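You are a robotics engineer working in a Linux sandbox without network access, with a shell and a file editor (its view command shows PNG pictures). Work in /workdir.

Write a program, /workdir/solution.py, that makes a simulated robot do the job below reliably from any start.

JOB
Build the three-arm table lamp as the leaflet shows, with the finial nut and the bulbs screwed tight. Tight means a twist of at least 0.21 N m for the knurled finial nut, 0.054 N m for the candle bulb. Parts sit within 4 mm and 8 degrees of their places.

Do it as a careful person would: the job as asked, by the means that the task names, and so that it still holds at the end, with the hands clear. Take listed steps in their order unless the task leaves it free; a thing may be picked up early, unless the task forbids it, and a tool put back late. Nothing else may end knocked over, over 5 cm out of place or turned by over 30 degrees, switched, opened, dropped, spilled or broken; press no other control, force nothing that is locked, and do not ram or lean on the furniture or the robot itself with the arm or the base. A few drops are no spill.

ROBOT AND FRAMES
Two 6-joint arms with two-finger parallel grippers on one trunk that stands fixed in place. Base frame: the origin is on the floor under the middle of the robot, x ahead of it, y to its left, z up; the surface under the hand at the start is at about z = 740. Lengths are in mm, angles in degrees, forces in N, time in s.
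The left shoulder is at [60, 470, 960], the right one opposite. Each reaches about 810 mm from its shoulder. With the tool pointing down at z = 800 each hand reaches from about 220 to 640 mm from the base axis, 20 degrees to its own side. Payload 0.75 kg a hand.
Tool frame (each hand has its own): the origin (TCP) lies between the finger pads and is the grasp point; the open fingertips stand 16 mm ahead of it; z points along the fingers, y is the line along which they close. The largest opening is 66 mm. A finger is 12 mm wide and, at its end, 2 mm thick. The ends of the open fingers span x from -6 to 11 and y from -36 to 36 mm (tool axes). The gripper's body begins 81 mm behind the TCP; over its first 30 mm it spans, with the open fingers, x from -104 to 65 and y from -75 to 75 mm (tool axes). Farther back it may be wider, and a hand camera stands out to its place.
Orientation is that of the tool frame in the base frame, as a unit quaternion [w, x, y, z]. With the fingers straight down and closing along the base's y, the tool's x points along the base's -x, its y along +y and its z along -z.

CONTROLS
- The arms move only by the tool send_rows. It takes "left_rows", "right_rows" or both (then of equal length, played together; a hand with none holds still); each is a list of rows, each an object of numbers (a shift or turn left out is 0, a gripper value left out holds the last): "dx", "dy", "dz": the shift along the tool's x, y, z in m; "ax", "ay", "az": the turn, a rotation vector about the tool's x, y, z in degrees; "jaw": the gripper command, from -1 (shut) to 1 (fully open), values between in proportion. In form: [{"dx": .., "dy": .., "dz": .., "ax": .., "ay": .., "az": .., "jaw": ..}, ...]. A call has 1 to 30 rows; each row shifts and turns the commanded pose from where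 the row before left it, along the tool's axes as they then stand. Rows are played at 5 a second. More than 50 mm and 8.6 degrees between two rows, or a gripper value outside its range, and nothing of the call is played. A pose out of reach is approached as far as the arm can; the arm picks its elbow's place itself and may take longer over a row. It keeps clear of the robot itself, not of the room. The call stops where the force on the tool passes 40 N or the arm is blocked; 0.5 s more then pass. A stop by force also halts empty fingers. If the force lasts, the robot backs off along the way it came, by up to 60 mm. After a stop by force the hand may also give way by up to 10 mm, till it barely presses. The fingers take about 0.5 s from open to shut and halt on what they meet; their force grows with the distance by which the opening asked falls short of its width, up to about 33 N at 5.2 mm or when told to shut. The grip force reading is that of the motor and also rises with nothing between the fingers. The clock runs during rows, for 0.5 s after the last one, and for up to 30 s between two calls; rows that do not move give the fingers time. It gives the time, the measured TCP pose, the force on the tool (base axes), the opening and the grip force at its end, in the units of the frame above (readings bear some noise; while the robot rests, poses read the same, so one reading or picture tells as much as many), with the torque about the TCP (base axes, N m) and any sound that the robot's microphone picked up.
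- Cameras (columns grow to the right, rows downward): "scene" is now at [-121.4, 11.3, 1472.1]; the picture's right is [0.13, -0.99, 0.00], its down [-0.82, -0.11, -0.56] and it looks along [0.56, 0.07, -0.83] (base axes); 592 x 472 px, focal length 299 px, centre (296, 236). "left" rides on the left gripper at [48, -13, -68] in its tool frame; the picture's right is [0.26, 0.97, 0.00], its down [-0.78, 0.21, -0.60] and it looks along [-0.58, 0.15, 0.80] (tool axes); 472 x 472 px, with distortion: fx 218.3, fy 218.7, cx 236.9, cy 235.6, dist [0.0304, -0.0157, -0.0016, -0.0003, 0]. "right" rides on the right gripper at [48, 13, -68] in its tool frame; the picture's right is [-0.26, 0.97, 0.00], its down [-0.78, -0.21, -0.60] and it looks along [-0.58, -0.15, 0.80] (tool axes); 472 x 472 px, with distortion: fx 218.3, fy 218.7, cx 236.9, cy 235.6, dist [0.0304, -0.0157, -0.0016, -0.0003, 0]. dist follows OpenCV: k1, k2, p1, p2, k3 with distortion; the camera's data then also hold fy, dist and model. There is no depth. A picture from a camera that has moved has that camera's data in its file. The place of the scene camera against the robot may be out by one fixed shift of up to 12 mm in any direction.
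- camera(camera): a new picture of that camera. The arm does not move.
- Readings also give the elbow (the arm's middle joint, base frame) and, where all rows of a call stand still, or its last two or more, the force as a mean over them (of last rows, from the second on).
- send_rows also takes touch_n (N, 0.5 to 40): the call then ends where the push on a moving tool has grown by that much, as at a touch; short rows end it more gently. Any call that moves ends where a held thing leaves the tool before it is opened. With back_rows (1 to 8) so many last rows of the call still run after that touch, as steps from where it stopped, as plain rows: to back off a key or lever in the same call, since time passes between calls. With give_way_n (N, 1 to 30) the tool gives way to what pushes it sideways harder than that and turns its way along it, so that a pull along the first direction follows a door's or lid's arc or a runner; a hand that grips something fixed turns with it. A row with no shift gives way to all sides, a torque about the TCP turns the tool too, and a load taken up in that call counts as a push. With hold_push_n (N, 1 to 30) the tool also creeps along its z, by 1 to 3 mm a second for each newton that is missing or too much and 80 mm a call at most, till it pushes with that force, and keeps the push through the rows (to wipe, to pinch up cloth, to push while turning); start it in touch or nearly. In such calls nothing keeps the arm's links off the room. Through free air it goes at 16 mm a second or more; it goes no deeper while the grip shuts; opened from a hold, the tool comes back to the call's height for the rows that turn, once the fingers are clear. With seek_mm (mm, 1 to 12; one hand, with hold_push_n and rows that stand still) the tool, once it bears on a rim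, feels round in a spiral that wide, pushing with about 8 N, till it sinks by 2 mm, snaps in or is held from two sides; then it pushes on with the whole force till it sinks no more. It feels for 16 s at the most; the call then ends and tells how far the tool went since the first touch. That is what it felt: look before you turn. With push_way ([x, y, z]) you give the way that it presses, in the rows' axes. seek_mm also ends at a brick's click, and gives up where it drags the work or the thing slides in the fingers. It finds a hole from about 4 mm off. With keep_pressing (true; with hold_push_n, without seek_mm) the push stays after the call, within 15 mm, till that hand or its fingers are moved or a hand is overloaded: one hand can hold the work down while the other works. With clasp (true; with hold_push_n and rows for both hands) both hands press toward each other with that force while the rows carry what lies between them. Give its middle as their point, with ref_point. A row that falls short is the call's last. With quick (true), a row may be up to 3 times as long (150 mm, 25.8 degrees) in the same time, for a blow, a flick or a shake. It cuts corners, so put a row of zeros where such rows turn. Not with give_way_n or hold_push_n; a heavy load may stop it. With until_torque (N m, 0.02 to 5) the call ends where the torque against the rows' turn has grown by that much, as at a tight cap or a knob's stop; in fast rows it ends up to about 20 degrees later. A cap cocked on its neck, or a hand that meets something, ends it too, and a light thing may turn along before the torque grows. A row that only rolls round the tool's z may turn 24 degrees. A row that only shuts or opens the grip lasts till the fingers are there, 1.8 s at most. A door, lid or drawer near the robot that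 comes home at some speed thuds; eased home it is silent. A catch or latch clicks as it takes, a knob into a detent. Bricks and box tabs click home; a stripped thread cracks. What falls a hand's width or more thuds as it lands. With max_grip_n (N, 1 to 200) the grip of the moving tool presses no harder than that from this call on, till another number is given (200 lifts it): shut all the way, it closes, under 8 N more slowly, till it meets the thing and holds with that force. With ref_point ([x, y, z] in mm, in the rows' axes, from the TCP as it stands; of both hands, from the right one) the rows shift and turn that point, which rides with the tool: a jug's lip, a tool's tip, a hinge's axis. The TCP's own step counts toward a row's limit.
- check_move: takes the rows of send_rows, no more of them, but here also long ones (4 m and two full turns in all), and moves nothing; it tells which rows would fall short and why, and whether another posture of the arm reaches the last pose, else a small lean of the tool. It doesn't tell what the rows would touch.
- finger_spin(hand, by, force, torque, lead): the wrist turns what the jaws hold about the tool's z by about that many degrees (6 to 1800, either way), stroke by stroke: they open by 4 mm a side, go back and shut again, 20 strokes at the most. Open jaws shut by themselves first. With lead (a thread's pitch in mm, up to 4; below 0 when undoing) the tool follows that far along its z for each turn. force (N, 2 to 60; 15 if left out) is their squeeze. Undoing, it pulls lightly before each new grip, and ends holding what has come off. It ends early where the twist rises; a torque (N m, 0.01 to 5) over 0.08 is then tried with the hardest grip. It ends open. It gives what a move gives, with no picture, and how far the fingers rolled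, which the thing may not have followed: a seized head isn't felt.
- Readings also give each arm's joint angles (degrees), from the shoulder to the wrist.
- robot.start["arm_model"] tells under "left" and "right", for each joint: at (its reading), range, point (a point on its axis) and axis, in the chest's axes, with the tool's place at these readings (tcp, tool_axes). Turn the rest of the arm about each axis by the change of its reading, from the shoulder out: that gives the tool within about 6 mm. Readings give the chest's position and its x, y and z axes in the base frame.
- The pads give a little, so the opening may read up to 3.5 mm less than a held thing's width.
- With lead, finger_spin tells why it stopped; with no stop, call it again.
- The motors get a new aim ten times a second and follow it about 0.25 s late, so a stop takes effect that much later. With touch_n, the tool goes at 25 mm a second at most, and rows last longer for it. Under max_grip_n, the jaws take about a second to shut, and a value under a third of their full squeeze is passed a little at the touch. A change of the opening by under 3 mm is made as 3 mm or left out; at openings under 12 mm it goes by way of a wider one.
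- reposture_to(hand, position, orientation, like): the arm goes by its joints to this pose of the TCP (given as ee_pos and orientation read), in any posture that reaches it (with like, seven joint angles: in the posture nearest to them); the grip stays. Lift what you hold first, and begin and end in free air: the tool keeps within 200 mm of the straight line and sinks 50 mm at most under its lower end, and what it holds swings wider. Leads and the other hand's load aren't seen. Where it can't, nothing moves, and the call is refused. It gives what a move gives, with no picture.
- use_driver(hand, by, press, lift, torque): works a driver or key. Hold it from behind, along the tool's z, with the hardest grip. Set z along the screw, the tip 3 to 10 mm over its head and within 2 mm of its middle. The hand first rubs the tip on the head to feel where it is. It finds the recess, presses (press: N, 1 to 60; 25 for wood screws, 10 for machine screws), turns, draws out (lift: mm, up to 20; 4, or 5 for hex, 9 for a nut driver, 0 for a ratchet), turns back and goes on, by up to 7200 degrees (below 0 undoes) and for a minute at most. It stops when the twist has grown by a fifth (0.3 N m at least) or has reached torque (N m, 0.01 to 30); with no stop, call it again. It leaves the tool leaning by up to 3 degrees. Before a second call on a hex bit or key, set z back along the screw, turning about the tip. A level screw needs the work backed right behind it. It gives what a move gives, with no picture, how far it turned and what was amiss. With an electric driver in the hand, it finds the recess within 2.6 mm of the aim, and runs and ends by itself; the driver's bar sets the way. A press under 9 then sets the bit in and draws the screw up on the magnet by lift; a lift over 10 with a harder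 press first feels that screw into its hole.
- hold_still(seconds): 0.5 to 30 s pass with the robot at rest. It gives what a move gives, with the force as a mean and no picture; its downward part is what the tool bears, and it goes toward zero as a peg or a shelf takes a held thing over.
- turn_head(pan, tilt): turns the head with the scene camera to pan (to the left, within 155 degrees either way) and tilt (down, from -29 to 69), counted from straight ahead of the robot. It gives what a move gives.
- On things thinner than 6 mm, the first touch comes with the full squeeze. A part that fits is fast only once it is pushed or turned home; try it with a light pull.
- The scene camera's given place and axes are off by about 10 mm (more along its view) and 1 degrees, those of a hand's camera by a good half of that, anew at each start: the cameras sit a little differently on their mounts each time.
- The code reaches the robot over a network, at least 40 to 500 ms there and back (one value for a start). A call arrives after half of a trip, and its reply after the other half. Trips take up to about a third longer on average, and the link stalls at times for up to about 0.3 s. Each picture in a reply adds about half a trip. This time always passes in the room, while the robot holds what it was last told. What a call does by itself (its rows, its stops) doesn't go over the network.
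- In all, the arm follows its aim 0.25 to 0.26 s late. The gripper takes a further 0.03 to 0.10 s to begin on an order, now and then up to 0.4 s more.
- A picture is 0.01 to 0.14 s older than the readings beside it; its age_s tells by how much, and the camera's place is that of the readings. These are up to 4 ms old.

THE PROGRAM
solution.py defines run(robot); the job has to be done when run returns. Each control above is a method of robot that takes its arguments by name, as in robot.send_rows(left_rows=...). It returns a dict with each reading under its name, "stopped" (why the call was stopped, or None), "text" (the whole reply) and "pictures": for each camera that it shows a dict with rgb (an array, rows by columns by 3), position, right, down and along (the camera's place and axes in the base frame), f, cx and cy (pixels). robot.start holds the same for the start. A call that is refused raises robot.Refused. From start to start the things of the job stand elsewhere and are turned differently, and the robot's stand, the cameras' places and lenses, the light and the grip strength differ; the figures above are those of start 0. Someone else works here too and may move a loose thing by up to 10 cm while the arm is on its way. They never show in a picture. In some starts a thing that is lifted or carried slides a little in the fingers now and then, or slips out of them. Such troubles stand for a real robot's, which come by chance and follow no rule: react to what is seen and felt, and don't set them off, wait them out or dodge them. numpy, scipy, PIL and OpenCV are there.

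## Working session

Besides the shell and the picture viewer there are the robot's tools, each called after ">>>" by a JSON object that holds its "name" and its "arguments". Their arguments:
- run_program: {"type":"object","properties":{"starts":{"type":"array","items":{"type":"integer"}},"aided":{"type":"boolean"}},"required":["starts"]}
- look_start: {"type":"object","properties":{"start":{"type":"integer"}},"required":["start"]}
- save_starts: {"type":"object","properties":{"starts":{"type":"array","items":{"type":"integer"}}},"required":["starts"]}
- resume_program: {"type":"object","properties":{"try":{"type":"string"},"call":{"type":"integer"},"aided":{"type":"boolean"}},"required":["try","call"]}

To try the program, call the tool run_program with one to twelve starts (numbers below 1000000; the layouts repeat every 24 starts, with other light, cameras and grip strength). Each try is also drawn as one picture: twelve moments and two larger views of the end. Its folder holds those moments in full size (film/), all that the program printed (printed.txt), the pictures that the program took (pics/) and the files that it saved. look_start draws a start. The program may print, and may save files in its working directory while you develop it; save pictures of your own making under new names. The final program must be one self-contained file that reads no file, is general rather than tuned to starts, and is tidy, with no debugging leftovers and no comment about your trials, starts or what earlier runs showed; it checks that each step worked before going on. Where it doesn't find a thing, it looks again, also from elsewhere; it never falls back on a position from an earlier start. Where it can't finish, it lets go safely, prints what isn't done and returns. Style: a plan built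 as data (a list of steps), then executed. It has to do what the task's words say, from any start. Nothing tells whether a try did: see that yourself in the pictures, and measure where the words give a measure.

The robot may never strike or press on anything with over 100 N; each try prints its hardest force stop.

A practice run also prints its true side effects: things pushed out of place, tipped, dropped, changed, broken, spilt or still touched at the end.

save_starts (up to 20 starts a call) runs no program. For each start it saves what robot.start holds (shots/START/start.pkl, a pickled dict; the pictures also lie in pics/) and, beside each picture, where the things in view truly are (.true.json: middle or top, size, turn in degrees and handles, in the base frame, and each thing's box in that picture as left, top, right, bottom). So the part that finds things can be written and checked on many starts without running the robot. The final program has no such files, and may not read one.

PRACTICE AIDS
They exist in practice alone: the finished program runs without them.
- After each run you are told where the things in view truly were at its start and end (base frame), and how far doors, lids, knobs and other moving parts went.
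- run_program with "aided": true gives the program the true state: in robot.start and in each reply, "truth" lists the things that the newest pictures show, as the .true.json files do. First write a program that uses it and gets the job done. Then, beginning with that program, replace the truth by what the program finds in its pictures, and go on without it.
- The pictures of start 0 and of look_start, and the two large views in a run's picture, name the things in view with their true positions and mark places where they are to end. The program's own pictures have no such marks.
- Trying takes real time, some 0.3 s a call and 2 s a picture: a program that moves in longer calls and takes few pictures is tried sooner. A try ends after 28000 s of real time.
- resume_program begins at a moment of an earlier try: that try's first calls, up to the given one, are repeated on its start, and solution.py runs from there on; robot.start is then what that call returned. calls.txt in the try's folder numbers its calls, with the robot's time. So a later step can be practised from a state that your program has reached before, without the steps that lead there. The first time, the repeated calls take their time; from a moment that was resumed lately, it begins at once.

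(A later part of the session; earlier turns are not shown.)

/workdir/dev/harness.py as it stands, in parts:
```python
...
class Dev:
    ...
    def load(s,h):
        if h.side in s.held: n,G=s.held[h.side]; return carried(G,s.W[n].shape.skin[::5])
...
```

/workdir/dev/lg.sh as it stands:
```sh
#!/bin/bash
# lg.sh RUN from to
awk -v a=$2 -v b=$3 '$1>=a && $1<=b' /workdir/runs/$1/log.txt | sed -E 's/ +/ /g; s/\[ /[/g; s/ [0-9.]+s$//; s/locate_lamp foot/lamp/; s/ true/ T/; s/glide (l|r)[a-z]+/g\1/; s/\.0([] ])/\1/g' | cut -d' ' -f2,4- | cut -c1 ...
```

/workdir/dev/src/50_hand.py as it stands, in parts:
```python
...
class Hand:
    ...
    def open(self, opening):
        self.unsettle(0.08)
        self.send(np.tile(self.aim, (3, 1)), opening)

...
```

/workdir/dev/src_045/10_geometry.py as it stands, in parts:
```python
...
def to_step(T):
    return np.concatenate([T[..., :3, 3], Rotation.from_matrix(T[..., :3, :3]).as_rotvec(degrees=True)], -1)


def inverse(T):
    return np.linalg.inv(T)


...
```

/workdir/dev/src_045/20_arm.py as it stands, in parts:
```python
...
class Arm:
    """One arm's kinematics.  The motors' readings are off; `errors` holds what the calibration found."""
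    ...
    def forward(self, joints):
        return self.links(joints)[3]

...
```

```bash
cd /workdir/dev; export OPENBLAS_NUM_THREADS=1; cat > t8.py <<'E'
from lib import *
a=Arm('right')
for run in sys.argv[1:]:
    M=pickle.load(open(f'/workdir/runs/{run}/moves.pkl','rb'))
    print(run,len(M))
    for m in M:
        if m['side']=='right' and m['free'] and m['speed']>=1:
            d=to_step(inverse(a.forward(m['aim1']))@a.forward(m['m1']))
            dw=a.forward(m['m1'])[:3,3]-a.forward(m['aim1'])[:3,3]
            print(m['n'],m['load'],'q',m['m1'].round().astype(int),'trail',(m['aim1']-m['m1']).round(1),'tool',d.round(1),'world',dw.round(1))
E
python3 t8.py 047_start3 048_start6 | cut -c1-200
```

```text
047_start3 287
410 None q [ -2 -22 109   1  94  -2] trail [ 1.8 -0.2 -0.6 -1.5  0.4  2. ] tool [ 0.3 -2.4  3.9 -1.5  0.4 -0.3] world [-0.3 -2.4 -3.8]
464 None q [ 32  30  91  -2  59 141] trail [ 0.2  0.9 -1.1 -1.   0.3  0.5] tool [-1.8 -3.4 -2.6  0.6  0.7  0.1] world [-3.8 -0.6  2.6]
475 nut q [  52   27   71   -2   84 -149] trail [ 0.3 -0.5 -0.9 -0.5  0.3 -0.7] tool [-2.   1.3  9.  -0.1 -1.2  1. ] world [-1.  -2.2 -9. ]
566 None q [  51   19   81   -2   66 -139] trail [-0.8 -0.9  2.  -0.  -1.8 -2.7] tool [-1.6 -7.4 -1.7 -0.3 -0.7  2. ] world [-3.5  6.5  2.2]
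657 None q [65 50 71 -4 15  2] trail [-0.6  2.2  1.4  3.2 -2.7 -4.2] tool [-25.4   2.9 -16.4   0.5  -1.    0.7] world [-0.8  8.3 29.2]
667 pan q [ 52  23  86 -42  46  66] trail [-1.   0.1  2.2 -2.7 -2.8  1.9] tool [ -2.6   7.7 -10.3   0.1   1.1   0.5] world [-6.5  7.   9.1]
689 None q [ -1 -22 108  -3  95   3] trail [ 0.4  1.3  1.5 -1.5 -3.4 -0.3] tool [  9.7   2.3 -13.4  -1.5   0.6   0.7] world [-9.4  3.8 13.3]
785 None q [ 38  15 120  25  32 116] trail [-1.2  3.6  0.1  0.5 -2.6 -2.7] tool [ 14.8  -7.4 -20.5   0.2   1.3   0.3] world [-6.6  8.5 24. ]
795 sleeve q [ 30  10  96  17  59 130] trail [-0.8  1.1  0.2 -0.5 -2.1 -1.7] tool [  4.5 -10.6  -7.7   1.3  -0.    0.9] world [-10.1   4.3   8.5]
813 None q [ -1 -22 107   1  96  -1] trail [ 0.3  1.2  1.8 -1.8 -3.5 -0.8] tool [  8.9   5.  -14.4  -1.8   0.4   0.9] world [-8.9  5.  14.4]
844 None q [ 32   4 133   3  43 114] trail [-1.7  4.2  0.3 -1.5 -3.8 -1.2] tool [ 11.1  -6.9 -21.6  -0.1   1.3   0.4] world [-7.7 10.  21.9]
855 bulb q [  37   30   86   73   58 -104] trail [-0.7  3.   0.1  0.3 -0.  -3. ] tool [-27.2   4.9  -8.9   0.6  -1.    0. ] world [-5.   4.  28.3]
048_start6 391
332 None q [  71   53   54  -25   69 -107] trail [ 0.1  0.1  1.1 -0.4 -1.2  0.2] tool [ 3.4 -0.5 -5.4 -0.1 -0.2  0.5] world [0.9 1.  6.2]
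342 cover q [ 60  38  56 -16 102 -50] trail [-0.1 -0.1  1.6 -0.2 -0.8  0.4] tool [-0.8 -0.9 -7.2  0.3 -0.6 -0.2] world [-0.   3.7  6.3]
365 None q [ 46  59  39  -1  84 -88] trail [-0.1 -0.4  1.6 -0.4 -1.3 -0. ] tool [-2.7 -1.4 -4.9 -0.  -0.4 -0. ] world [-1.   3.   4.7]
375 nut q [ 54  25  75  -2  81 -64] trail [ 0.1 -1.4  1.2  0.1 -1.  -0.1] tool [-0.2 -1.6  5.7 -1.1  0.6  0.1] world [ 1.5  0.9 -5.7]
395 None q [  47    8   97   -2   61 -138] trail [ 0.3 -0.7  1.1 -0.6 -1.4  0.2] tool [ 1.1 -0.3  0.1 -0.3 -1.   0.4] world [1.1 0.4 0.2]
481 None q [  47    9   99   -2   58 -138] trail [-0.1 -0.5  0.  -0.   0.2 -0.3] tool [-1.  -0.7  4.  -0.2 -0.3  0.2] world [-0.3  1.3 -3.9]
491 None q [ 72  50  72 -45  22  51] trail [-0.1  0.4 -0.5  0.8 -0.5 -0.2] tool [ 0.1 -0.9 -2.4  0.5  0.1 -0.6] world [-0.4 -1.9  1.7]
501 pan q [ 29  10 101  40  36 -64] trail [-0.1 -0.9  0.3 -0.6  0.1  0.3] tool [ 1.9  0.4  5.6 -0.5  0.2  0.3] world [ 1.1  2.4 -5.3]
520 None q [ -1 -22 109   1  93  -1] trail [ 0.9 -0.2 -0.9 -1.1  0.5  1.3] tool [ 0.9  0.2  5.6 -1.1  0.6 -0.5] world [-0.9  0.1 -5.6]
581 None q [ 27  21 106   5  49 127] trail [ 0.3  0.7 -0.4 -0.5 -0.4  0.9] tool [-1.8 -1.1 -3.5  0.3  0.3 -0.3] world [-1.6 -1.8  3.3]
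592 sleeve q [ 63  40  46  -8 100 -53] trail [-0.1  0.8 -1.   0.5  0.5 -0.3] tool [ 2.1  0.5 -2.2  0.5  0.2  0.3] world [ 0.3 -1.8  2.5]
612 None q [  70   52   67  -53   37 -109] trail [-0.1  0.6  0.2  1.  -0.4 -0.8] tool [ 8.5  0.3 -4.9 -0.2  1.1  0.3] world [1.9 1.9 9.4]
623 sleeve q [ 29  19  91  40  36 116] trail [-0.   0.8 -0.1 -0.6 -0.   0.8] tool [ 5.7 -0.7 -5.2 -0.1  0.9 -0.6] world [-0.9  0.9  7.6]
749 sleeve q [ 51  45  38 -22 110 -61] trail [ 0.4  1.4 -2.1 -0.4  1.3 -0.4] tool [ 3.8  0.1 -0.3  0.3 -0.5  0.4] world [ 0.9 -3.1  1.9]
```

```bash
cd /workdir/dev; bash lg.sh 047_start3 440 660 | grep -v "^ *lamp\|examine" | cut -c1-130 | awk 'NR<=130'
```

```text
440 plan cover held [378.2 97.5 799.1] -> [403.5 -62.2 884.3] left lean 23 camera up cost 1 [0 63]
441 swing left 3 [360.9 -7.9 955] [54 31 68 14 63 141] miss [1.5 2.9 -2.9]
442 lamp [-0.2 0.8 0.1 -0.3 -0.5 -0] sup 0.49 T [401 -65 829] tilt 0 err [2.7 3.1 0.1]
443 gl [403.5 -54.3 952.7] miss [0.3 -0.4 -1.9] 0.6 F [-1.3 1.4 0.6] w 45.6
444 gl [404.4 -54.3 941.5] miss [1.1 -0.3 1.9] 0.4 F [6 -7.2 -1.8] w 45.6
445 lamp [0.3 -0.6 -0.4 -0.3 -0.4 0] sup 0.50 T [401 -65 829] tilt 0 err [3 2.6 -0.4]
446 gl [404.4 -54.1 933.7] miss [0.9 0.4 2.6] 0.4 F [9.4 -13 0.8] w 45.6
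447 lamp [-0.1 0 -0.5 -0.2 -0.4 -0] sup 0.49 T [401 -65 829] tilt 0 err [2.8 2.7 -0.5]
448 gl [404 -55.1 933.7] miss [0.5 -0.5 2.9] 0.4 F [9.7 -12.9 -0.1] w 45.4
449 gl [403.9 -54.8 925.6] miss [0.5 -0.3 -2.4] 0.4 F [1.9 -2.1 1.9] w 45.4
450 gl [403.7 -55.3 928] miss [0.3 -0.7 2.8] 0.5 F [5.8 -7.3 -2.3] w 45.4
450 PECK cover [0 0] [0.3 -0.8 2] False
451 gl [403.1 -54.5 944] miss [0.1 -0.7 5] 0.6 F [1.7 -0.2 -3.1] w 45.4
452 gl [403.6 -53.8 928] miss [0.7 0 -3] 0.4 F [-3.6 4.5 -0.4] w 45.4
453 gl [401.7 -53.8 927.4] miss [-1.3 -0 2.2] 0.5 F [5.9 -7.1 -0.7] w 45.4
454 gl [403.2 -53.8 922.3] miss [0.3 -0.1 -0.1] 0.2 F [-5.5 5.9 -0.7] w 45.4
455 gl [403 -53.8 922] miss [0.1 -0 2.4] 0.2 F [9.7 -12.4 -0.7] w 45.4
456 gl [403.2 -54 918] miss [0.2 -0.3 1.2] 0.3 F [0 -0.1 2.3] w 45.4
456 PECK cover [-0.5 0.8] [-0.3 0.5 -8] True
457 gl [403.8 -55.2 903] miss [0.7 -1.2 4.5] 0.5 F [-1.3 3.8 5.6] w 45.4
459 gl [404.1 -55.6 903.4] miss [0 -0.1 0.4] 0.2 F [2.1 -0.9 6] w 45.4
461 gl [403.4 -37 952.1] miss [-0.6 -0.6 3.3] 0.4 F [7.8 -10.4 0.2] w 63.5
462 lamp [0.4 -0.3 -0.3 -0.1 -0.3 -0.1] sup 0.57 T [401 -65 829] tilt 0 err [3 2.6 -0.4]
462 confirm cover [-0.3 -0.6 0.7 -0.2 0.4 0] sup 0.71 T [402 -66 893] tilt 0 relerr [-0.5 0.4 -0.3]
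462 STEP 11 mount nut cpu 5
462 plan nut loose [458.2 -237.6 765.5] -> [404.1 -62.2 906.6] right lean 0 camera up cost 2 [44 44]
463 swing left 1 [294.5 470.3 1074.8] [0 -24 111 1 93 0] miss [-7.8 -3.9 -6.1]
464 swing right 1 [454 -228.6 833.5] [32 30 91 -2 59 141] miss [-3.1 12 0.7]
465 locate nut [-0.2 -0.4 0.2 0 0 -0] sup 0.57
466 gr [454.6 -238.6 797.3] miss [-2.3 2.5 -0.5] 0.7 F [1 0.4 2.6] w 44.0
467 locate nut [0.1 0.1 0.6 -0 -0 -0] sup 0.52
468 gr [454.3 -241.4 775.5] miss [-2.6 -0.4 -2.5] 0.6 F [-1.1 -0.3 2.2] w 44.0
469 locate nut [-0 0.1 0.9 0 -0.1 0] sup 0.48
470 gr [459.9 -240.1 769.5] miss [3 0.8 1.1] 0.4 F [-2.8 -1.5 1.8] w 44.0
471 shut right F [-2.5 -1.9 3.4] w 26.7 33.2
472 gr [460.3 -239.9 813.6] miss [0.4 -0 -0.8] 0.2 F [-0.1 0.4 -4.9] w 26.7
473 plan nut held [458.1 -237.2 810.6] -> [404.1 -62.2 906.6] right lean 0 camera up cost 1 [0 44]
475 swing right 3 [362 -88.9 964.3] [52 27 70 -2 84 -149] miss [2.1 -1.9 4.2]
476 lamp [-0.5 -0.4 -0.6 0 -0.5 0.2] sup 0.59 T [401 -65 829] tilt 0 err [2.9 2.4 -0.6]
477 gr [407 -62.6 957.6] miss [0 -0.3 -2.9] 0.5 F [-6.9 -9.1 -2.1] w 26.7
478 gr [407.4 -62.5 947] miss [0.4 -0.1 1.6] 0.1 F [6.5 8.4 2] w 26.7
479 lamp [0.7 0.3 -0.5 -0 -0.3 -0] sup 0.53 T [401 -65 829] tilt 0 err [3.4 2.5 -0.5]
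480 gr [408 -62.2 936.3] miss [0.3 -0.1 -1.2] 0.2 F [0.4 1.3 1.1] w 26.7
481 lamp [-0.3 -0.1 -0.7 -0 -0.3 -0.1] sup 0.54 T [401 -65 829] tilt 0 err [3.1 2.4 -0.7]
482 gr [407.5 -62.8 931.1] miss [0.1 -0.6 -2.3] 0.2 F [8.4 9.3 -0.1] w 26.7
483 gr [407.1 -61.9 931.1] miss [-0.3 0.3 0.4] 0.2 F [-2.4 -4.3 -0.5] w 26.7
484 gr [407.3 -61.8 929.6] miss [-0.1 0.5 1.7] 0.3 F [0.9 1.1 8.7] w 26.7
484 PECK nut [0 0] [-0 0.6 -2.8] True
487 twirl right -220 q6 66 z 929.8 twist 0.00 F [3.9 6.1 -0.6] w 26.7
488 gr [402.3 -59 940.1] miss [0.6 0.7 1.3] 0.3 F [0.6 1.8 -4.4] w 26.7
489 gr [402.4 -58.9 945.2] miss [0.7 0.8 1.4] 0.3 F [2 3.6 -3.5] w 26.7
491 twirl right 220 q6 -151 z 945.8 twist 0.01 F [9.4 9.8 0.2] w 26.7
492 gr [406.6 -62.5 946.9] miss [0.2 0.2 1.6] 0.3 F [-6.5 -7.3 -3.1] w 26.7
493 gr [406.7 -62.7 937.3] miss [0.3 0 -0] 0.4 F [-0.7 -0.3 1.6] w 26.7
494 gr [406.5 -62.2 936.1] miss [0.1 0.5 1.6] 0.4 F [6.8 7.8 0.2] w 26.7
495 gr [405.8 -62.3 932.5] miss [-0.6 0.4 0.8] 0.3 F [7.5 9.1 0.8] w 26.7
496 gr [406.2 -62.2 929.6] miss [-0.2 0.6 0.7] 0.3 F [1.9 0.7 4.5] w 26.7
497 gr [406.6 -62 929.3] miss [0.2 0.8 3.2] 0.2 F [2.7 4.6 10.9] w 26.7
498 gr [406.7 -61.8 928.8] miss [0.3 0.9 5.4] 0.4 F [1.6 1.7 11.5] w 26.7
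498 PECK nut [-1 -0.5] [-0.6 0.5 -3.6] True
501 twirl right -220 q6 66 z 929.1 twist -0.04 F [4.5 5 -1.4] w 26.7
502 gr [405.7 -56.6 945.5] miss [1.9 2.2 7.4] 0.6 F [-1.1 -0.6 -2.3] w 26.7
503 gr [406.1 -56.3 947.7] miss [2.3 2.5 4.6] 0.7 F [5.1 6.4 0.2] w 26.7
505 twirl right 220 q6 -152 z 945.7 twist -0.00 F [6.2 7.9 0] w 26.7
506 gr [409 -60.6 948.3] miss [0.4 1.9 2.9] 0.4 F [-6.1 -7.7 -2.1] w 26.7
507 gr [408 -62.5 937.3] miss [-0.6 -0 0] 0.2 F [0.3 2.3 0.6] w 26.7
508 gr [408.1 -62.8 934.2] miss [-0.5 -0.3 -0.3] 0.2 F [0.7 2.2 1.5] w 26.7
509 gr [408.4 -62.9 932.4] miss [-0.2 -0.4 0.7] 0.1 F [0.7 0.3 1.8] w 26.7
510 gr [408.8 -63.2 930.4] miss [0.2 -0.7 1.5] 0.2 F [1.7 0.4 2.3] w 26.7
511 gr [408.6 -63.1 928.9] miss [-0 -0.6 2.8] 0.3 F [0.2 0.8 7.7] w 26.7
512 gr [409 -62.3 929] miss [0.4 0.2 5.7] 0.3 F [1.4 1.2 12.3] w 26.7
512 PECK nut [1.2 -0.2] [1.7 -0 -3.3] True
515 twirl right -220 q6 66 z 929 twist 0.00 F [3.7 4.4 -1.5] w 26.7
516 gr [404.3 -57.4 941.4] miss [1.1 1.3 3.4] 0.4 F [0 0 -4.4] w 26.7
517 gr [403 -60 943.5] miss [-0.1 -1.3 0.6] 0.9 F [4.4 6.5 -1.3] w 26.7
519 twirl right 220 q6 -152 z 945 twist -0.03 F [5.3 7.6 -1] w 26.7
520 gr [405.7 -64.2 946.5] miss [-0.9 -1 1.2] 0.3 F [6.6 8.1 -0.6] w 26.7
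521 lamp [0 0.4 -0.2 -0.1 -0.3 0.1] sup 0.52 T [402 -65 829] tilt 0 err [2.1 2.8 -0.2]
522 gr [405.1 -62.7 937.7] miss [-0.1 0.7 0.4] 0.2 F [6.3 8.8 -0.5] w 26.7
523 lamp [-0.1 -0.3 -0.7 -0.1 -0.3 -0] sup 0.52 T [402 -65 829] tilt 0 err [2.1 2.5 -0.7]
524 gr [405.6 -64.1 935] miss [0.5 -0.4 0.5] 0.2 F [8.1 9.6 -0.7] w 26.7
525 gr [404.7 -63.4 932.9] miss [-0.4 0.3 1.2] 0.2 F [-1.6 -2.9 0.1] w 26.7
526 gr [404.9 -63.4 931.1] miss [-0.2 0.3 2.2] 0.1 F [-1 0.3 1.1] w 26.7
527 gr [404.7 -63.5 929.1] miss [-0.4 0.2 3] 0.1 F [0.2 -0.2 6.3] w 26.7
528 gr [405.2 -63.1 928.5] miss [0.1 0.6 5.2] 0.3 F [0.6 2.2 11.6] w 26.7
528 PECK nut [-0.8 -1] [-0.6 -0.3 -3.3] True
531 twirl right -220 q6 64 z 928.7 twist 0.01 F [5.4 5.1 -1.5] w 26.7
532 gr [403.3 -59.2 937.8] miss [0.7 1 0.1] 0.4 F [2.6 2 -3.3] w 26.7
533 gr [403.5 -58.8 942.4] miss [0.9 1.4 -0.3] 0.5 F [2.4 2.6 -3.2] w 26.7
535 twirl right 220 q6 -151 z 942.1 twist -0.03 F [2.4 2.4 -2.5] w 26.7
536 gr [404.3 -62.7 946.2] miss [0.5 0.5 1.3] 0.4 F [0.8 0.8 -2.6] w 26.7
537 gr [403.8 -63.4 938.3] miss [-0 -0.2 1.4] 0.2 F [1.1 1 2.3] w 26.7
538 gr [403.5 -62.8 935] miss [-0.3 0.4 -0.5] 0.2 F [0.4 -0.4 1.2] w 26.7
539 gr [403.1 -63 933] miss [-0.7 0.2 0.3] 0.2 F [0.9 1.7 0.8] w 26.7
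540 gr [403.7 -63.7 928.8] miss [-0.2 -0.5 -1.1] 0.2 F [1 0.9 2.8] w 26.7
541 gr [404.3 -63.1 928.7] miss [0.4 0.1 1.6] 0.2 F [-2.9 -3.1 0.4] w 26.7
542 gr [404.5 -62.9 928.7] miss [0.7 0.3 4.4] 0.8 F [3.1 3.1 12.2] w 26.7
542 PECK nut [-2 -0.5] [-1.1 0 -3.2] True
545 twirl right -220 q6 64 z 927.7 twist -0.00 F [9.4 8.4 1.6] w 26.7
546 gr [406.4 -61 935.7] miss [0.7 1.2 -1] 0.7 F [2.2 1.1 -3.5] w 26.7
547 gr [406.7 -60.9 941.4] miss [1 1.3 -0.3] 0.8 F [4.5 4.7 -2.4] w 26.7
549 twirl right 220 q6 -149 z 941.1 twist 0.01 F [6.6 9 0.6] w 26.7
550 gr [407 -64.3 945.6] miss [0.6 -0.4 0.7] 0.2 F [-6.3 -7.8 -1.3] w 26.7
551 gr [406.9 -64 937.6] miss [0.6 -0.1 0.8] 0.4 F [0.6 0 1.3] w 26.7
552 gr [406.3 -64.8 934.5] miss [-0 -0.9 -0.3] 0.1 F [-0.2 -2.1 0.5] w 26.7
553 gr [405.9 -64.5 931.8] miss [-0.4 -0.6 -0.2] 0.2 F [-1.4 -1.1 0.6] w 26.7
554 gr [405.7 -64.5 929.4] miss [-0.6 -0.6 0.2] 0.2 F [0.5 0.6 1.7] w 26.7
555 gr [406 -64.7 928.7] miss [-0.3 -0.8 2.3] 0.2 F [0.5 0.6 8.1] w 26.7
556 gr [406.4 -64 928.6] miss [0.1 -0.1 5] 0.4 F [1.3 2.9 12.2] w 26.7
556 PECK nut [0.5 -1.2] [0.7 -1.2 -3.2] True
559 twirl right -220 q6 64 z 925.5 twist 0.01 F [8.4 9.2 0] w 26.6
560 gr [402 -64.9 926.7] miss [-1.5 -2.1 -7.9] 1.1 F [-2.4 -3.2 -15.2] w 26.6
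561 gr [402 -65.3 926] miss [-0 -0.4 -0.7] 0.4 F [0.1 0.9 -12] w 26.6
563 gr [408.1 -65.9 975.4] miss [0.5 2 -0.2] 0.5 F [-7.9 -7.6 -2.5] w 43.5
564 lamp [-3.1 -2 -0.5 -0.3 -0.7 -1.2] sup 0.50 T [400 -68 829] tilt 0 err [1.8 3.1 -0.5]
564 confirm nut [-0.4 1.2 0.7 0.1 -0.3 0] sup 0.55
564 STEP 12 tighten nut cpu 8
566 swing right 1 [382.7 -81.4 978.6] [51 20 80 -2 66 -139] miss [-3.3 -2.4 0.9]
567 lamp [0.8 -0.6 -0.1 -0.1 -0.4 0] sup 0.52 T [400 -68 829] tilt 0 err [2 2.9 -0.1]
567 follow_thread nut [-0.1 0.2 0.1 0 -0 -0] sup 0.54
568 gr [399.1 -65.4 925] miss [0.6 0.1 -1.3] 0.8 F [-7.1 -8 -2.1] w 65.6
569 shut right F [-0.4 -1.1 3.4] w 26.6 32.9
570 twirl right -62 q6 -79 z 924.9 twist 0.02 F [5.5 5.5 -4.6] w 26.6
571 twirl right -62 q6 -17 z 924.8 twist 0.06 F [-6.5 -8.2 0.3] w 26.6
572 twirl right -58 q6 40 z 924.4 twist 0.03 F [4.9 7.2 -5.5] w 26.6
573 twirl right -62 q6 102 z 924.4 twist 0.02 F [2.8 4.1 -6.2] w 26.6
574 twirl right -36 q6 137 z 924.3 twist 0.06 F [9.6 9.3 -0.2] w 26.6
577 twirl right 280 q6 -143 z 923.8 twist -0.02 F [4.9 5.7 -1.7] w 39.7
578 lamp [0.5 -1.3 -0.7 -0.1 -0.4 -1.9] sup 0.54 T [400 -70 829] tilt 0 err [2.5 3.5 -0.7]
578 follow_thread nut [-0.1 0 0.2 0 -0 -0] sup 0.37
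```

```bash
cd /workdir/runs/047_start3; ls | head -50; sed -n '495,505p' calls.txt | cut -c1-400; cd /workdir/dev; export OPENBLAS_NUM_THREADS=1; cat > t8.py <<'E'
from lib import *
a=Arm('right')
M=pickle.load(open(f'/workdir/runs/047_start3/moves.pkl','rb'))
for m in M:
    if m['side']=='right' and 474<m['n']<570:
        A=a.forward(m['aim1']);B=a.forward(m['m1'])
        print(m['n'],int(m['free']),'q6',round(m['m1'][5]),'trail',(m['aim1']-m['m1']).round(1),'world',(B-A)[:3,3].round(1),to_step(B@inverse(A))[3:].round(1),'F',m['F'])
E
python3 t8.py
```

```text
calls.txt
crops_10.jpg
crops_11.jpg
crops_12.jpg
crops_13.jpg
crops_14.jpg
crops_15.jpg
crops_16.jpg
crops_17.jpg
crops_18.jpg
crops_19.jpg
film
film.png
fits_10.pkl
fits_11.pkl
fits_12.pkl
fits_13.pkl
fits_14.pkl
fits_15.pkl
fits_16.pkl
fits_17.pkl
fits_18.pkl
fits_19.pkl
fits_20.pkl
log.txt
moves.pkl
pics
printed.txt
solution.py
state_10.pkl
state_11.pkl
state_12.pkl
state_13.pkl
state_14.pkl
state_15.pkl
state_16.pkl
state_17.pkl
state_18.pkl
state_19.pkl
state_20.pkl
state_98.pkl
views
495 1077.4 s send_rows
496 1079.4 s send_rows
497 1081.4 s send_rows
498 1083.6 s send_rows
499 1090.4 s send_rows
500 1097.2 s send_rows
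501 1102.8 s send_rows
502 1105.1 s send_rows
503 1107.1 s send_rows
504 1113.9 s send_rows
505 1117.7 s send_rows
475 1 q6 -149 trail [ 0.3 -0.5 -0.9 -0.5  0.3 -0.7] world [-1.  -2.2 -9. ] [-0.5  1.  -1. ] F [-0.9, -0.3, -3.7]
477 1 q6 -152 trail [-0.   0.8 -0.9 -0.6  0.3 -0.3] world [-3.  -0.2  3. ] [ 0.6  0.3 -0.3] F [-6.9, -9.1, -2.1]
478 1 q6 -152 trail [ 0.  -0.8  0.4 -0.4 -0.6 -0.1] world [-1.2  0.3 -5.8] [-0.5  1.  -0.2] F [6.5, 8.4, 2.0]
480 1 q6 -152 trail [ 0.   0.7  0.3 -0.4 -0.4 -0. ] world [-0.8  0.8  7.5] [ 0.7 -0.  -0.2] F [0.4, 1.3, 1.1]
482 0 q6 -152 trail [ 0.2 -0.8 -0.5 -0.5  0.3 -0.1] world [-0.2 -1.3 -9.5] [-0.4  0.9 -0.4] F [8.4, 9.3, -0.1]
483 0 q6 -152 trail [ 0.   0.9 -0.9 -0.6  0.4 -0.5] world [-2.5 -0.3  3.7] [ 0.7  0.2 -0.6] F [-2.4, -4.3, -0.5]
484 0 q6 -152 trail [ 0.   1.   0.1 -0.7 -0.1 -0.4] world [-1.6  1.8  9.5] [ 1.2 -0.  -0.5] F [0.9, 1.1, 8.7]
487 0 q6 66 trail [ 0.1 -0.8  0.5 -0.7 -0.6 -0.1] world [-1.3  0.4 -4.4] [-0.2  1.1 -0.3] F [3.9, 6.1, -0.6]
488 0 q6 66 trail [ 0.  -1.1 -0.1 -0.4 -0.2 -0.4] world [ -1.9  -0.3 -10.3] [-0.8  1.2 -0.4] F [0.6, 1.8, -4.4]
489 1 q6 67 trail [ 0.  -1.1 -0.  -0.4 -0.3 -0.7] world [ -1.7  -0.1 -10.2] [-0.8  1.3 -0.8] F [2.0, 3.6, -3.5]
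491 1 q6 -151 trail [ 0.  -0.7  0.2 -0.6 -0.4 -0.8] world [-2.1  0.6 -6. ] [-0.3  1.  -0.9] F [9.4, 9.8, 0.2]
492 1 q6 -152 trail [ 0.   0.9 -0.4 -0.6 -0.2 -1.1] world [-2.7 -0.1  6.4] [ 0.8  0.2 -1.1] F [-6.5, -7.3, -3.1]
493 1 q6 -152 trail [ 0.3  0.7  0.8 -0.9 -0.9 -0.6] world [-0.1  0.3 10. ] [ 1.   0.3 -1. ] F [-0.7, -0.3, 1.6]
494 0 q6 -152 trail [ 0.1 -0.9  0.9 -0.5 -1.  -0.4] world [-0.7  0.2 -3.3] [-0.4  1.  -0.6] F [6.8, 7.8, 0.2]
495 0 q6 -152 trail [-0.1 -0.7  0.5 -0.6 -0.7 -0.3] world [-2.5  1.1 -4.1] [-0.3  1.  -0.4] F [7.5, 9.1, 0.8]
496 0 q6 -152 trail [-0.   0.8  0.6 -0.6 -0.7 -0.3] world [-1.5  1.9 10.4] [ 0.9 -0.  -0.4] F [1.9, 0.7, 4.5]
497 0 q6 -152 trail [-0.   0.9  0.9 -0.6 -1.  -0.4] world [-1.   2.2 12.9] [ 1.  -0.1 -0.5] F [2.7, 4.6, 10.9]
498 0 q6 -152 trail [-0.   1.1  1.1 -0.6 -1.1 -0.3] world [-0.9  2.4 15.1] [ 1.2 -0.2 -0.4] F [1.6, 1.7, 11.5]
501 0 q6 66 trail [ 0.1 -1.1  1.5 -0.5 -1.  -0.6] world [ 0.9  1.8 -1.9] [-0.1  0.7 -0.7] F [4.5, 5.0, -1.4]
502 0 q6 66 trail [ 0.  -0.9  1.3 -0.6 -1.1 -0.8] world [-1.1  1.7 -1.8] [-0.2  1.  -0.7] F [-1.1, -0.6, -2.3]
503 1 q6 66 trail [ 0.  -1.   1.7 -0.5 -0.9 -1. ] world [ 0.4  3.2 -0.1] [ 0.2  0.6 -1. ] F [5.1, 6.4, 0.2]
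505 1 q6 -152 trail [ 0.1 -1.1  1.4 -0.4 -1.2 -1. ] world [-0.2  1.2 -3.2] [-0.4  0.9 -1.2] F [6.2, 7.9, 0.0]
506 1 q6 -152 trail [ 0.   0.4  1.1 -0.6 -1.4 -0.8] world [-1.6  0.9  9.6] [ 0.5  0.3 -0.9] F [-6.1, -7.7, -2.1]
507 1 q6 -152 trail [ 0.   0.6  1.3 -0.8 -1.1 -0.4] world [-0.8  3.2 12. ] [ 1.2  0.1 -0.6] F [0.3, 2.3, 0.6]
508 0 q6 -152 trail [ 0.   0.5  1.4 -0.9 -1.2 -0.4] world [-0.9  3.  11.9] [ 1.1  0.2 -0.7] F [0.7, 2.2, 1.5]
509 0 q6 -152 trail [ 0.   0.6  1.5 -0.8 -1.3 -0.6] world [-0.7  3.  12.9] [ 1.1  0.1 -0.8] F [0.7, 0.3, 1.8]
510 0 q6 -152 trail [ 0.3  0.7  1.4 -0.7 -1.3 -0.6] world [ 1.6  1.2 13.6] [ 1.2 -0.  -1.1] F [1.7, 0.4, 2.3]
511 0 q6 -152 trail [ 0.3  0.7  1.7 -0.6 -1.6 -0.2] world [ 2.1  0.9 15. ] [ 1.  -0.1 -0.7] F [0.2, 0.8, 7.7]
512 0 q6 -152 trail [ 0.3  0.7  2.1 -0.8 -1.8 -0.2] world [ 1.9  2.3 17.8] [ 1.3 -0.1 -0.7] F [1.4, 1.2, 12.3]
515 0 q6 66 trail [-0.1 -1.3  2.3 -0.5 -1.7 -1. ] world [-0.3  3.9  0. ] [-0.2  0.8 -0.9] F [3.7, 4.4, -1.5]
516 0 q6 67 trail [ 0.  -1.3  1.7 -0.6 -1.2 -0.8] world [-0.2  2.2 -3. ] [-0.3  1.  -0.9] F [0.0, 0.0, -4.4]
517 1 q6 67 trail [ 0.  -1.3  2.  -0.6 -1.5 -1.5] world [-0.2  2.5 -1.7] [-0.3  1.  -1.5] F [4.4, 6.5, -1.3]
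519 1 q6 -152 trail [-0.1 -1.7  2.7 -0.6 -2.1 -1.3] world [-0.7  3.9 -1.3] [-0.4  1.1 -1.4] F [5.3, 7.6, -1.0]
520 1 q6 -152 trail [ 0.  -1.4  2.2 -0.6 -1.6 -1.2] world [ 0.4  3.  -0.8] [-0.1  0.9 -1.5] F [6.6, 8.1, -0.6]
522 1 q6 -150 trail [ 0.  -1.7  2.9 -0.6 -2.4 -1. ] world [ 0.3  3.4 -1. ] [-0.5  1.2 -1.4] F [6.3, 8.8, -0.5]
524 0 q6 -151 trail [-0.2 -1.5  2.5 -0.5 -2.1 -0.9] world [-0.8  4.  -0.9] [-0.4  1.1 -1. ] F [8.1, 9.6, -0.7]
525 0 q6 -150 trail [-0.   0.2  2.5 -0.4 -2.1 -1. ] world [ 1.1  3.6 14.2] [ 0.8 -0.1 -1.2] F [-1.6, -2.9, 0.1]
526 0 q6 -150 trail [-0.2  0.1  2.8 -0.5 -2.4 -0.9] world [-0.2  5.1 15.2] [ 0.8  0.  -1. ] F [-1.0, 0.3, 1.1]
527 0 q6 -150 trail [-0.2  0.2  2.8 -0.7 -2.5 -0.9] world [-0.9  5.5 15.9] [ 0.9  0.2 -1.1] F [0.2, -0.2, 6.3]
528 0 q6 -150 trail [-0.2  0.3  3.  -0.7 -2.6 -0.9] world [-0.4  6.  18.1] [ 1.1 -0.  -1.1] F [0.6, 2.2, 11.6]
531 0 q6 64 trail [-0.2 -1.3  2.6 -0.5 -2.  -0.9] world [-1.1  4.5  1.2] [-0.3  0.9 -0.6] F [5.4, 5.1, -1.5]
532 0 q6 65 trail [-0.2 -1.6  1.8 -0.4 -1.4 -1.3] world [-1.7  3.3 -5.3] [-0.7  1.2 -1. ] F [2.6, 2.0, -3.3]
533 1 q6 65 trail [-0.2 -1.6  1.7 -0.4 -1.2 -1.5] world [-1.5  3.7 -5.7] [-0.7  1.1 -1.2] F [2.4, 2.6, -3.2]
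535 1 q6 -150 trail [-0.4 -1.4  2.3 -0.3 -1.9 -1.7] world [-2.2  4.8 -1.2] [-0.4  0.8 -1.5] F [2.4, 2.4, -2.5]
536 1 q6 -151 trail [-0.4 -1.6  2.1 -0.4 -2.4 -1.2] world [-3.6  2.9 -4. ] [-1.1  1.4 -1.1] F [0.8, 0.8, -2.6]
537 1 q6 -151 trail [-0.2  0.1  2.6 -0.5 -2.3 -0.8] world [-0.4  4.6 14.8] [ 0.8  0.  -1. ] F [1.1, 1.0, 2.3]
538 0 q6 -150 trail [-0.1  0.1  2.5 -0.5 -2.  -1.1] world [-0.   4.7 13.8] [ 0.9 -0.  -1.2] F [0.4, -0.4, 1.2]
539 0 q6 -150 trail [-0.2  0.1  2.6 -0.7 -2.3 -1.2] world [-1.   5.1 14.5] [ 0.9  0.2 -1.4] F [0.9, 1.7, 0.8]
540 0 q6 -150 trail [-0.2  0.3  2.1 -0.4 -1.7 -1. ] world [-0.2  4.4 13.1] [ 0.8 -0.1 -1. ] F [1.0, 0.9, 2.8]
541 0 q6 -150 trail [-0.4  0.2  2.  -0.3 -2.2 -1.1] world [-2.7  3.6 12. ] [ 0.3  0.2 -1. ] F [-2.9, -3.1, 0.4]
542 0 q6 -150 trail [-0.1  0.8  2.2 -0.3 -1.6 -1.2] world [ 1.2  5.  18.6] [ 1.4 -0.6 -1.3] F [3.1, 3.1, 12.2]
545 0 q6 65 trail [ 0.  -1.4  2.7 -0.4 -1.9 -1.3] world [1.2 3.1 0.6] [-0.4  0.8 -1.1] F [9.4, 8.4, 1.6]
546 0 q6 66 trail [-0.5 -1.6  1.7 -0.3 -1.2 -1.7] world [-2.8  4.6 -5.6] [-0.7  1.  -1.1] F [2.2, 1.1, -3.5]
547 1 q6 66 trail [-0.4 -1.6  1.8 -0.4 -1.3 -2. ] world [-2.5  4.7 -4.9] [-0.7  1.  -1.5] F [4.5, 4.7, -2.4]
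549 1 q6 -149 trail [-0.6 -1.6  2.8 -0.6 -2.4 -1.7] world [-3.9  6.8 -0.5] [-0.4  1.2 -1.4] F [6.6, 9.0, 0.6]
550 1 q6 -151 trail [-0.6  0.   2.1 -0.4 -2.  -1.7] world [-4.   5.6 10.8] [ 0.5  0.1 -1.3] F [-6.3, -7.8, -1.3]
551 1 q6 -151 trail [-0.6  0.2  2.6 -0.4 -2.1 -1.1] world [-2.4  7.2 14.9] [ 0.9 -0.2 -0.8] F [0.6, 0.0, 1.3]
552 0 q6 -150 trail [-0.6  0.2  2.4 -0.4 -2.1 -1.4] world [-2.8  6.5 14.4] [ 0.8 -0.1 -1.1] F [-0.2, -2.1, 0.5]
553 0 q6 -151 trail [-0.4  0.2  2.5 -0.3 -2.2 -1.6] world [-1.4  5.4 14.4] [ 0.7 -0.2 -1.5] F [-1.4, -1.1, 0.6]
554 0 q6 -151 trail [-0.6  0.2  2.6 -0.4 -2.4 -1.2] world [-3.2  6.9 14.8] [ 0.6 -0.  -0.9] F [0.5, 0.6, 1.7]
555 0 q6 -151 trail [-0.6  0.3  2.8 -0.3 -2.6 -1.2] world [-2.8  6.8 16.9] [ 0.7 -0.2 -0.9] F [0.5, 0.6, 8.1]
556 0 q6 -150 trail [-0.6  0.6  2.7 -0.3 -2.4 -1.3] world [-2.3  7.6 19.6] [ 1.1 -0.4 -1. ] F [1.3, 2.9, 12.2]
559 0 q6 65 trail [-0.6 -1.4  2.2 -0.2 -1.9 -1.7] world [-4.1  5.4 -1.5] [-0.8  1.  -0.9] F [8.4, 9.2, 0.0]
560 0 q6 65 trail [-0.6 -1.9  0.9 -0.3 -1.3 -1.9] world [ -6.3   2.9 -12.4] [-1.7  1.8 -1.2] F [-2.4, -3.2, -15.2]
561 0 q6 66 trail [-0.6 -1.6  1.9 -0.4 -1.8 -1.6] world [-4.8  4.6 -5.3] [-1.   1.4 -0.9] F [0.1, 0.9, -12.0]
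563 1 q6 67 trail [-0.6 -0.1  2.4 -0.6 -1.6 -1.7] world [-4.6  6.5 11.2] [ 0.7  0.1 -0.9] F [-7.9, -7.6, -2.5]
566 1 q6 -139 trail [-0.8 -0.9  2.  -0.  -1.8 -2.7] world [-3.5  6.5  2.2] [-0.1  1.  -1.9] F [6.1, 6.6, 0.7]
568 1 q6 -141 trail [-0.7  0.4  1.6 -0.5 -1.5 -1.7] world [-5.3  6.7 11.5] [ 0.6  0.1 -1.1] F [-7.1, -8.0, -2.1]
```

```bash
cd /workdir; cat > solution.py <<'E'
import numpy as np
from scipy.spatial.transform import Rotation
np.set_printoptions(suppress=True,precision=2)
def run(robot):
    def go(rows): return robot.send_rows(right_rows=rows)
    def probe(name):
        out=[]
        for s in (1,-1):
            go([dict(dz=-0.01*s,dx=0.006*s,dy=0.006*s,az=2*s)]*3+[{}]); r=go([dict(dz=0.01*s,dx=-0.006*s,dy=-0.006*s,az=-2*s)]*3+[{}]*2)
            w,*v=r['right_orientation']; out.append(np.r_[r['right_ee_pos'],(Rotation.from_quat([*v,w])*Rotation.from_quat([0,1,0,0]).inv()).as_rotvec(degrees=True)])
        m=np.mean(out,0); print(name,m-probe.last); probe.last=m
    probe.last=np.zeros(6)
    go([dict(dz=0.01,dy=-0.01)]*5)
    probe('start'); probe('nothing'); probe('nothing')
    for k in range(8): go([dict(dz=0.00003)]*30)
    probe('dz .03 x240 =7.2')
    for k in range(8): go([dict(dz=-0.00003,az=2.8*(-1)**k)]*30)
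    probe('dz -.03 with roll =-7.2')
    for k in range(8): go([dict(az=2.8*(-1)**k)]*30)
    probe('roll only')
    for k in range(8): go([dict(dy=0.00016*(-1)**k,az=2.8*(-1)**k)]*30)
    probe('roll with dy')
    for k in range(4): go([dict(ax=0.02)]*30)
    probe('ax .02 x120 =2.4')
    for k in range(8): go([dict(dz=0.00014)]*15+[dict(dz=-0.00021)]*10)
    probe('+.14 -.21')
    for k in range(4):
        go([dict(dz=0.001)]*10); robot.send_rows(right_rows=[dict(jaw=-1),{},{}],max_grip_n=200); go([dict(dz=-0.001)]*10); go([dict(jaw=1),{},{}])
    probe('jaws')
E
```

```text
(no output)
```

>>> {"name": "run_program", "arguments": {"starts": [0], "aided": true}}

```text
start 0: the program ran to its end; ended at 426 s after 101 calls; force stops 0; side effects: none; picture: runs/049_start0/film.png
truly, at the start (base frame, mm): lamp foot middle [513.0, -50.0, 829.0], turned -90.0 degrees; brass stem middle [365.0, -169.0, 767.0], turned 66.0 degrees; china bead middle [400.0, 21.0, 764.0], turned -114.0 degrees; lamp hub middle [423.0, 100.0, 762.0], turned -90.0 degrees; hub cover middle [373.0, -42.0, 756.0], turned -90.0 degrees; lamp arm middle [383.0, -262.0, 800.0], turned -90.0 degrees; drip pan middle [329.0, 180.0, 755.0], turned 77.0 degrees; candle sleeve middle [541.0, 77.0, 763.0], turned 12.0 degrees; tulip shade middle [408.0, 246.0, 783.0], turned 79.0 degrees; lamp arm middle [478.0, -262.0, 800.0], turned -90.0 degrees; drip pan middle [488.0, 188.0, 755.0], turned -90.0 degrees; candle sleeve middle [488.0, 91.0, 763.0], turned 56.0 degrees; tulip shade middle [380.0, 382.0, 774.0], turned -44.0 degrees; lamp arm middle [573.0, -262.0, 800.0], turned -90.0 degrees; drip pan middle [583.0, 188.0, 755.0], turned -90.0 degrees; candle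 sleeve middle [543.0, -159.0, 763.0], turned -45.0 degrees
truly, at the end (base frame, mm): lamp foot middle [513.0, -50.0, 829.0], turned -90.0 degrees; brass stem middle [365.0, -169.0, 767.0], turned 66.0 degrees; china bead middle [400.0, 21.0, 764.0], turned -114.0 degrees; lamp hub middle [423.0, 100.0, 762.0], turned -90.0 degrees; hub cover middle [373.0, -42.0, 756.0], turned -90.0 degrees; lamp arm middle [383.0, -262.0, 800.0], turned -90.0 degrees; drip pan middle [329.0, 180.0, 755.0], turned 77.0 degrees; candle sleeve middle [541.0, 77.0, 763.0], turned 12.0 degrees; tulip shade middle [408.0, 246.0, 783.0], turned 79.0 degrees; lamp arm middle [478.0, -262.0, 800.0], turned -90.0 degrees; drip pan middle [488.0, 188.0, 755.0], turned -90.0 degrees; candle sleeve middle [488.0, 91.0, 763.0], turned 56.0 degrees; tulip shade middle [380.0, 382.0, 774.0], turned -44.0 degrees; lamp arm middle [573.0, -262.0, 800.0], turned -90.0 degrees; drip pan middle [583.0, 188.0, 755.0], turned -90.0 degrees; candle sleeve middle [543.0, -159.0, 763.0], turned -45.0 degrees
start [ 279.35 -119.2   988.45   -1.32    0.97    0.29]
nothing [-2.   -0.9   1.45 -0.17 -0.    0.06]
nothing [-0.9  -1.6   0.    0.06 -0.06 -0.06]
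dz .03 x240 =7.2 [-0.65  0.1   2.1   0.4  -0.11 -0.06]
dz -.03 with roll =-7.2 [-1.95 -2.15 -2.35 -0.34  0.11 -0.11]
roll only [-0.7  -1.65  3.05  0.34 -0.17  0.23]
roll with dy [-1.85  1.05 -1.5  -0.23  0.11 -0.11]
ax .02 x120 =2.4 [-1.95 -2.   -0.9  -2.47  0.    0.17]
+.14 -.21 [-1.   -1.7   3.3  -0.17 -0.   -0.23]
jaws [-1.55 -2.    1.45  0.23 -0.06  0.  ]
```

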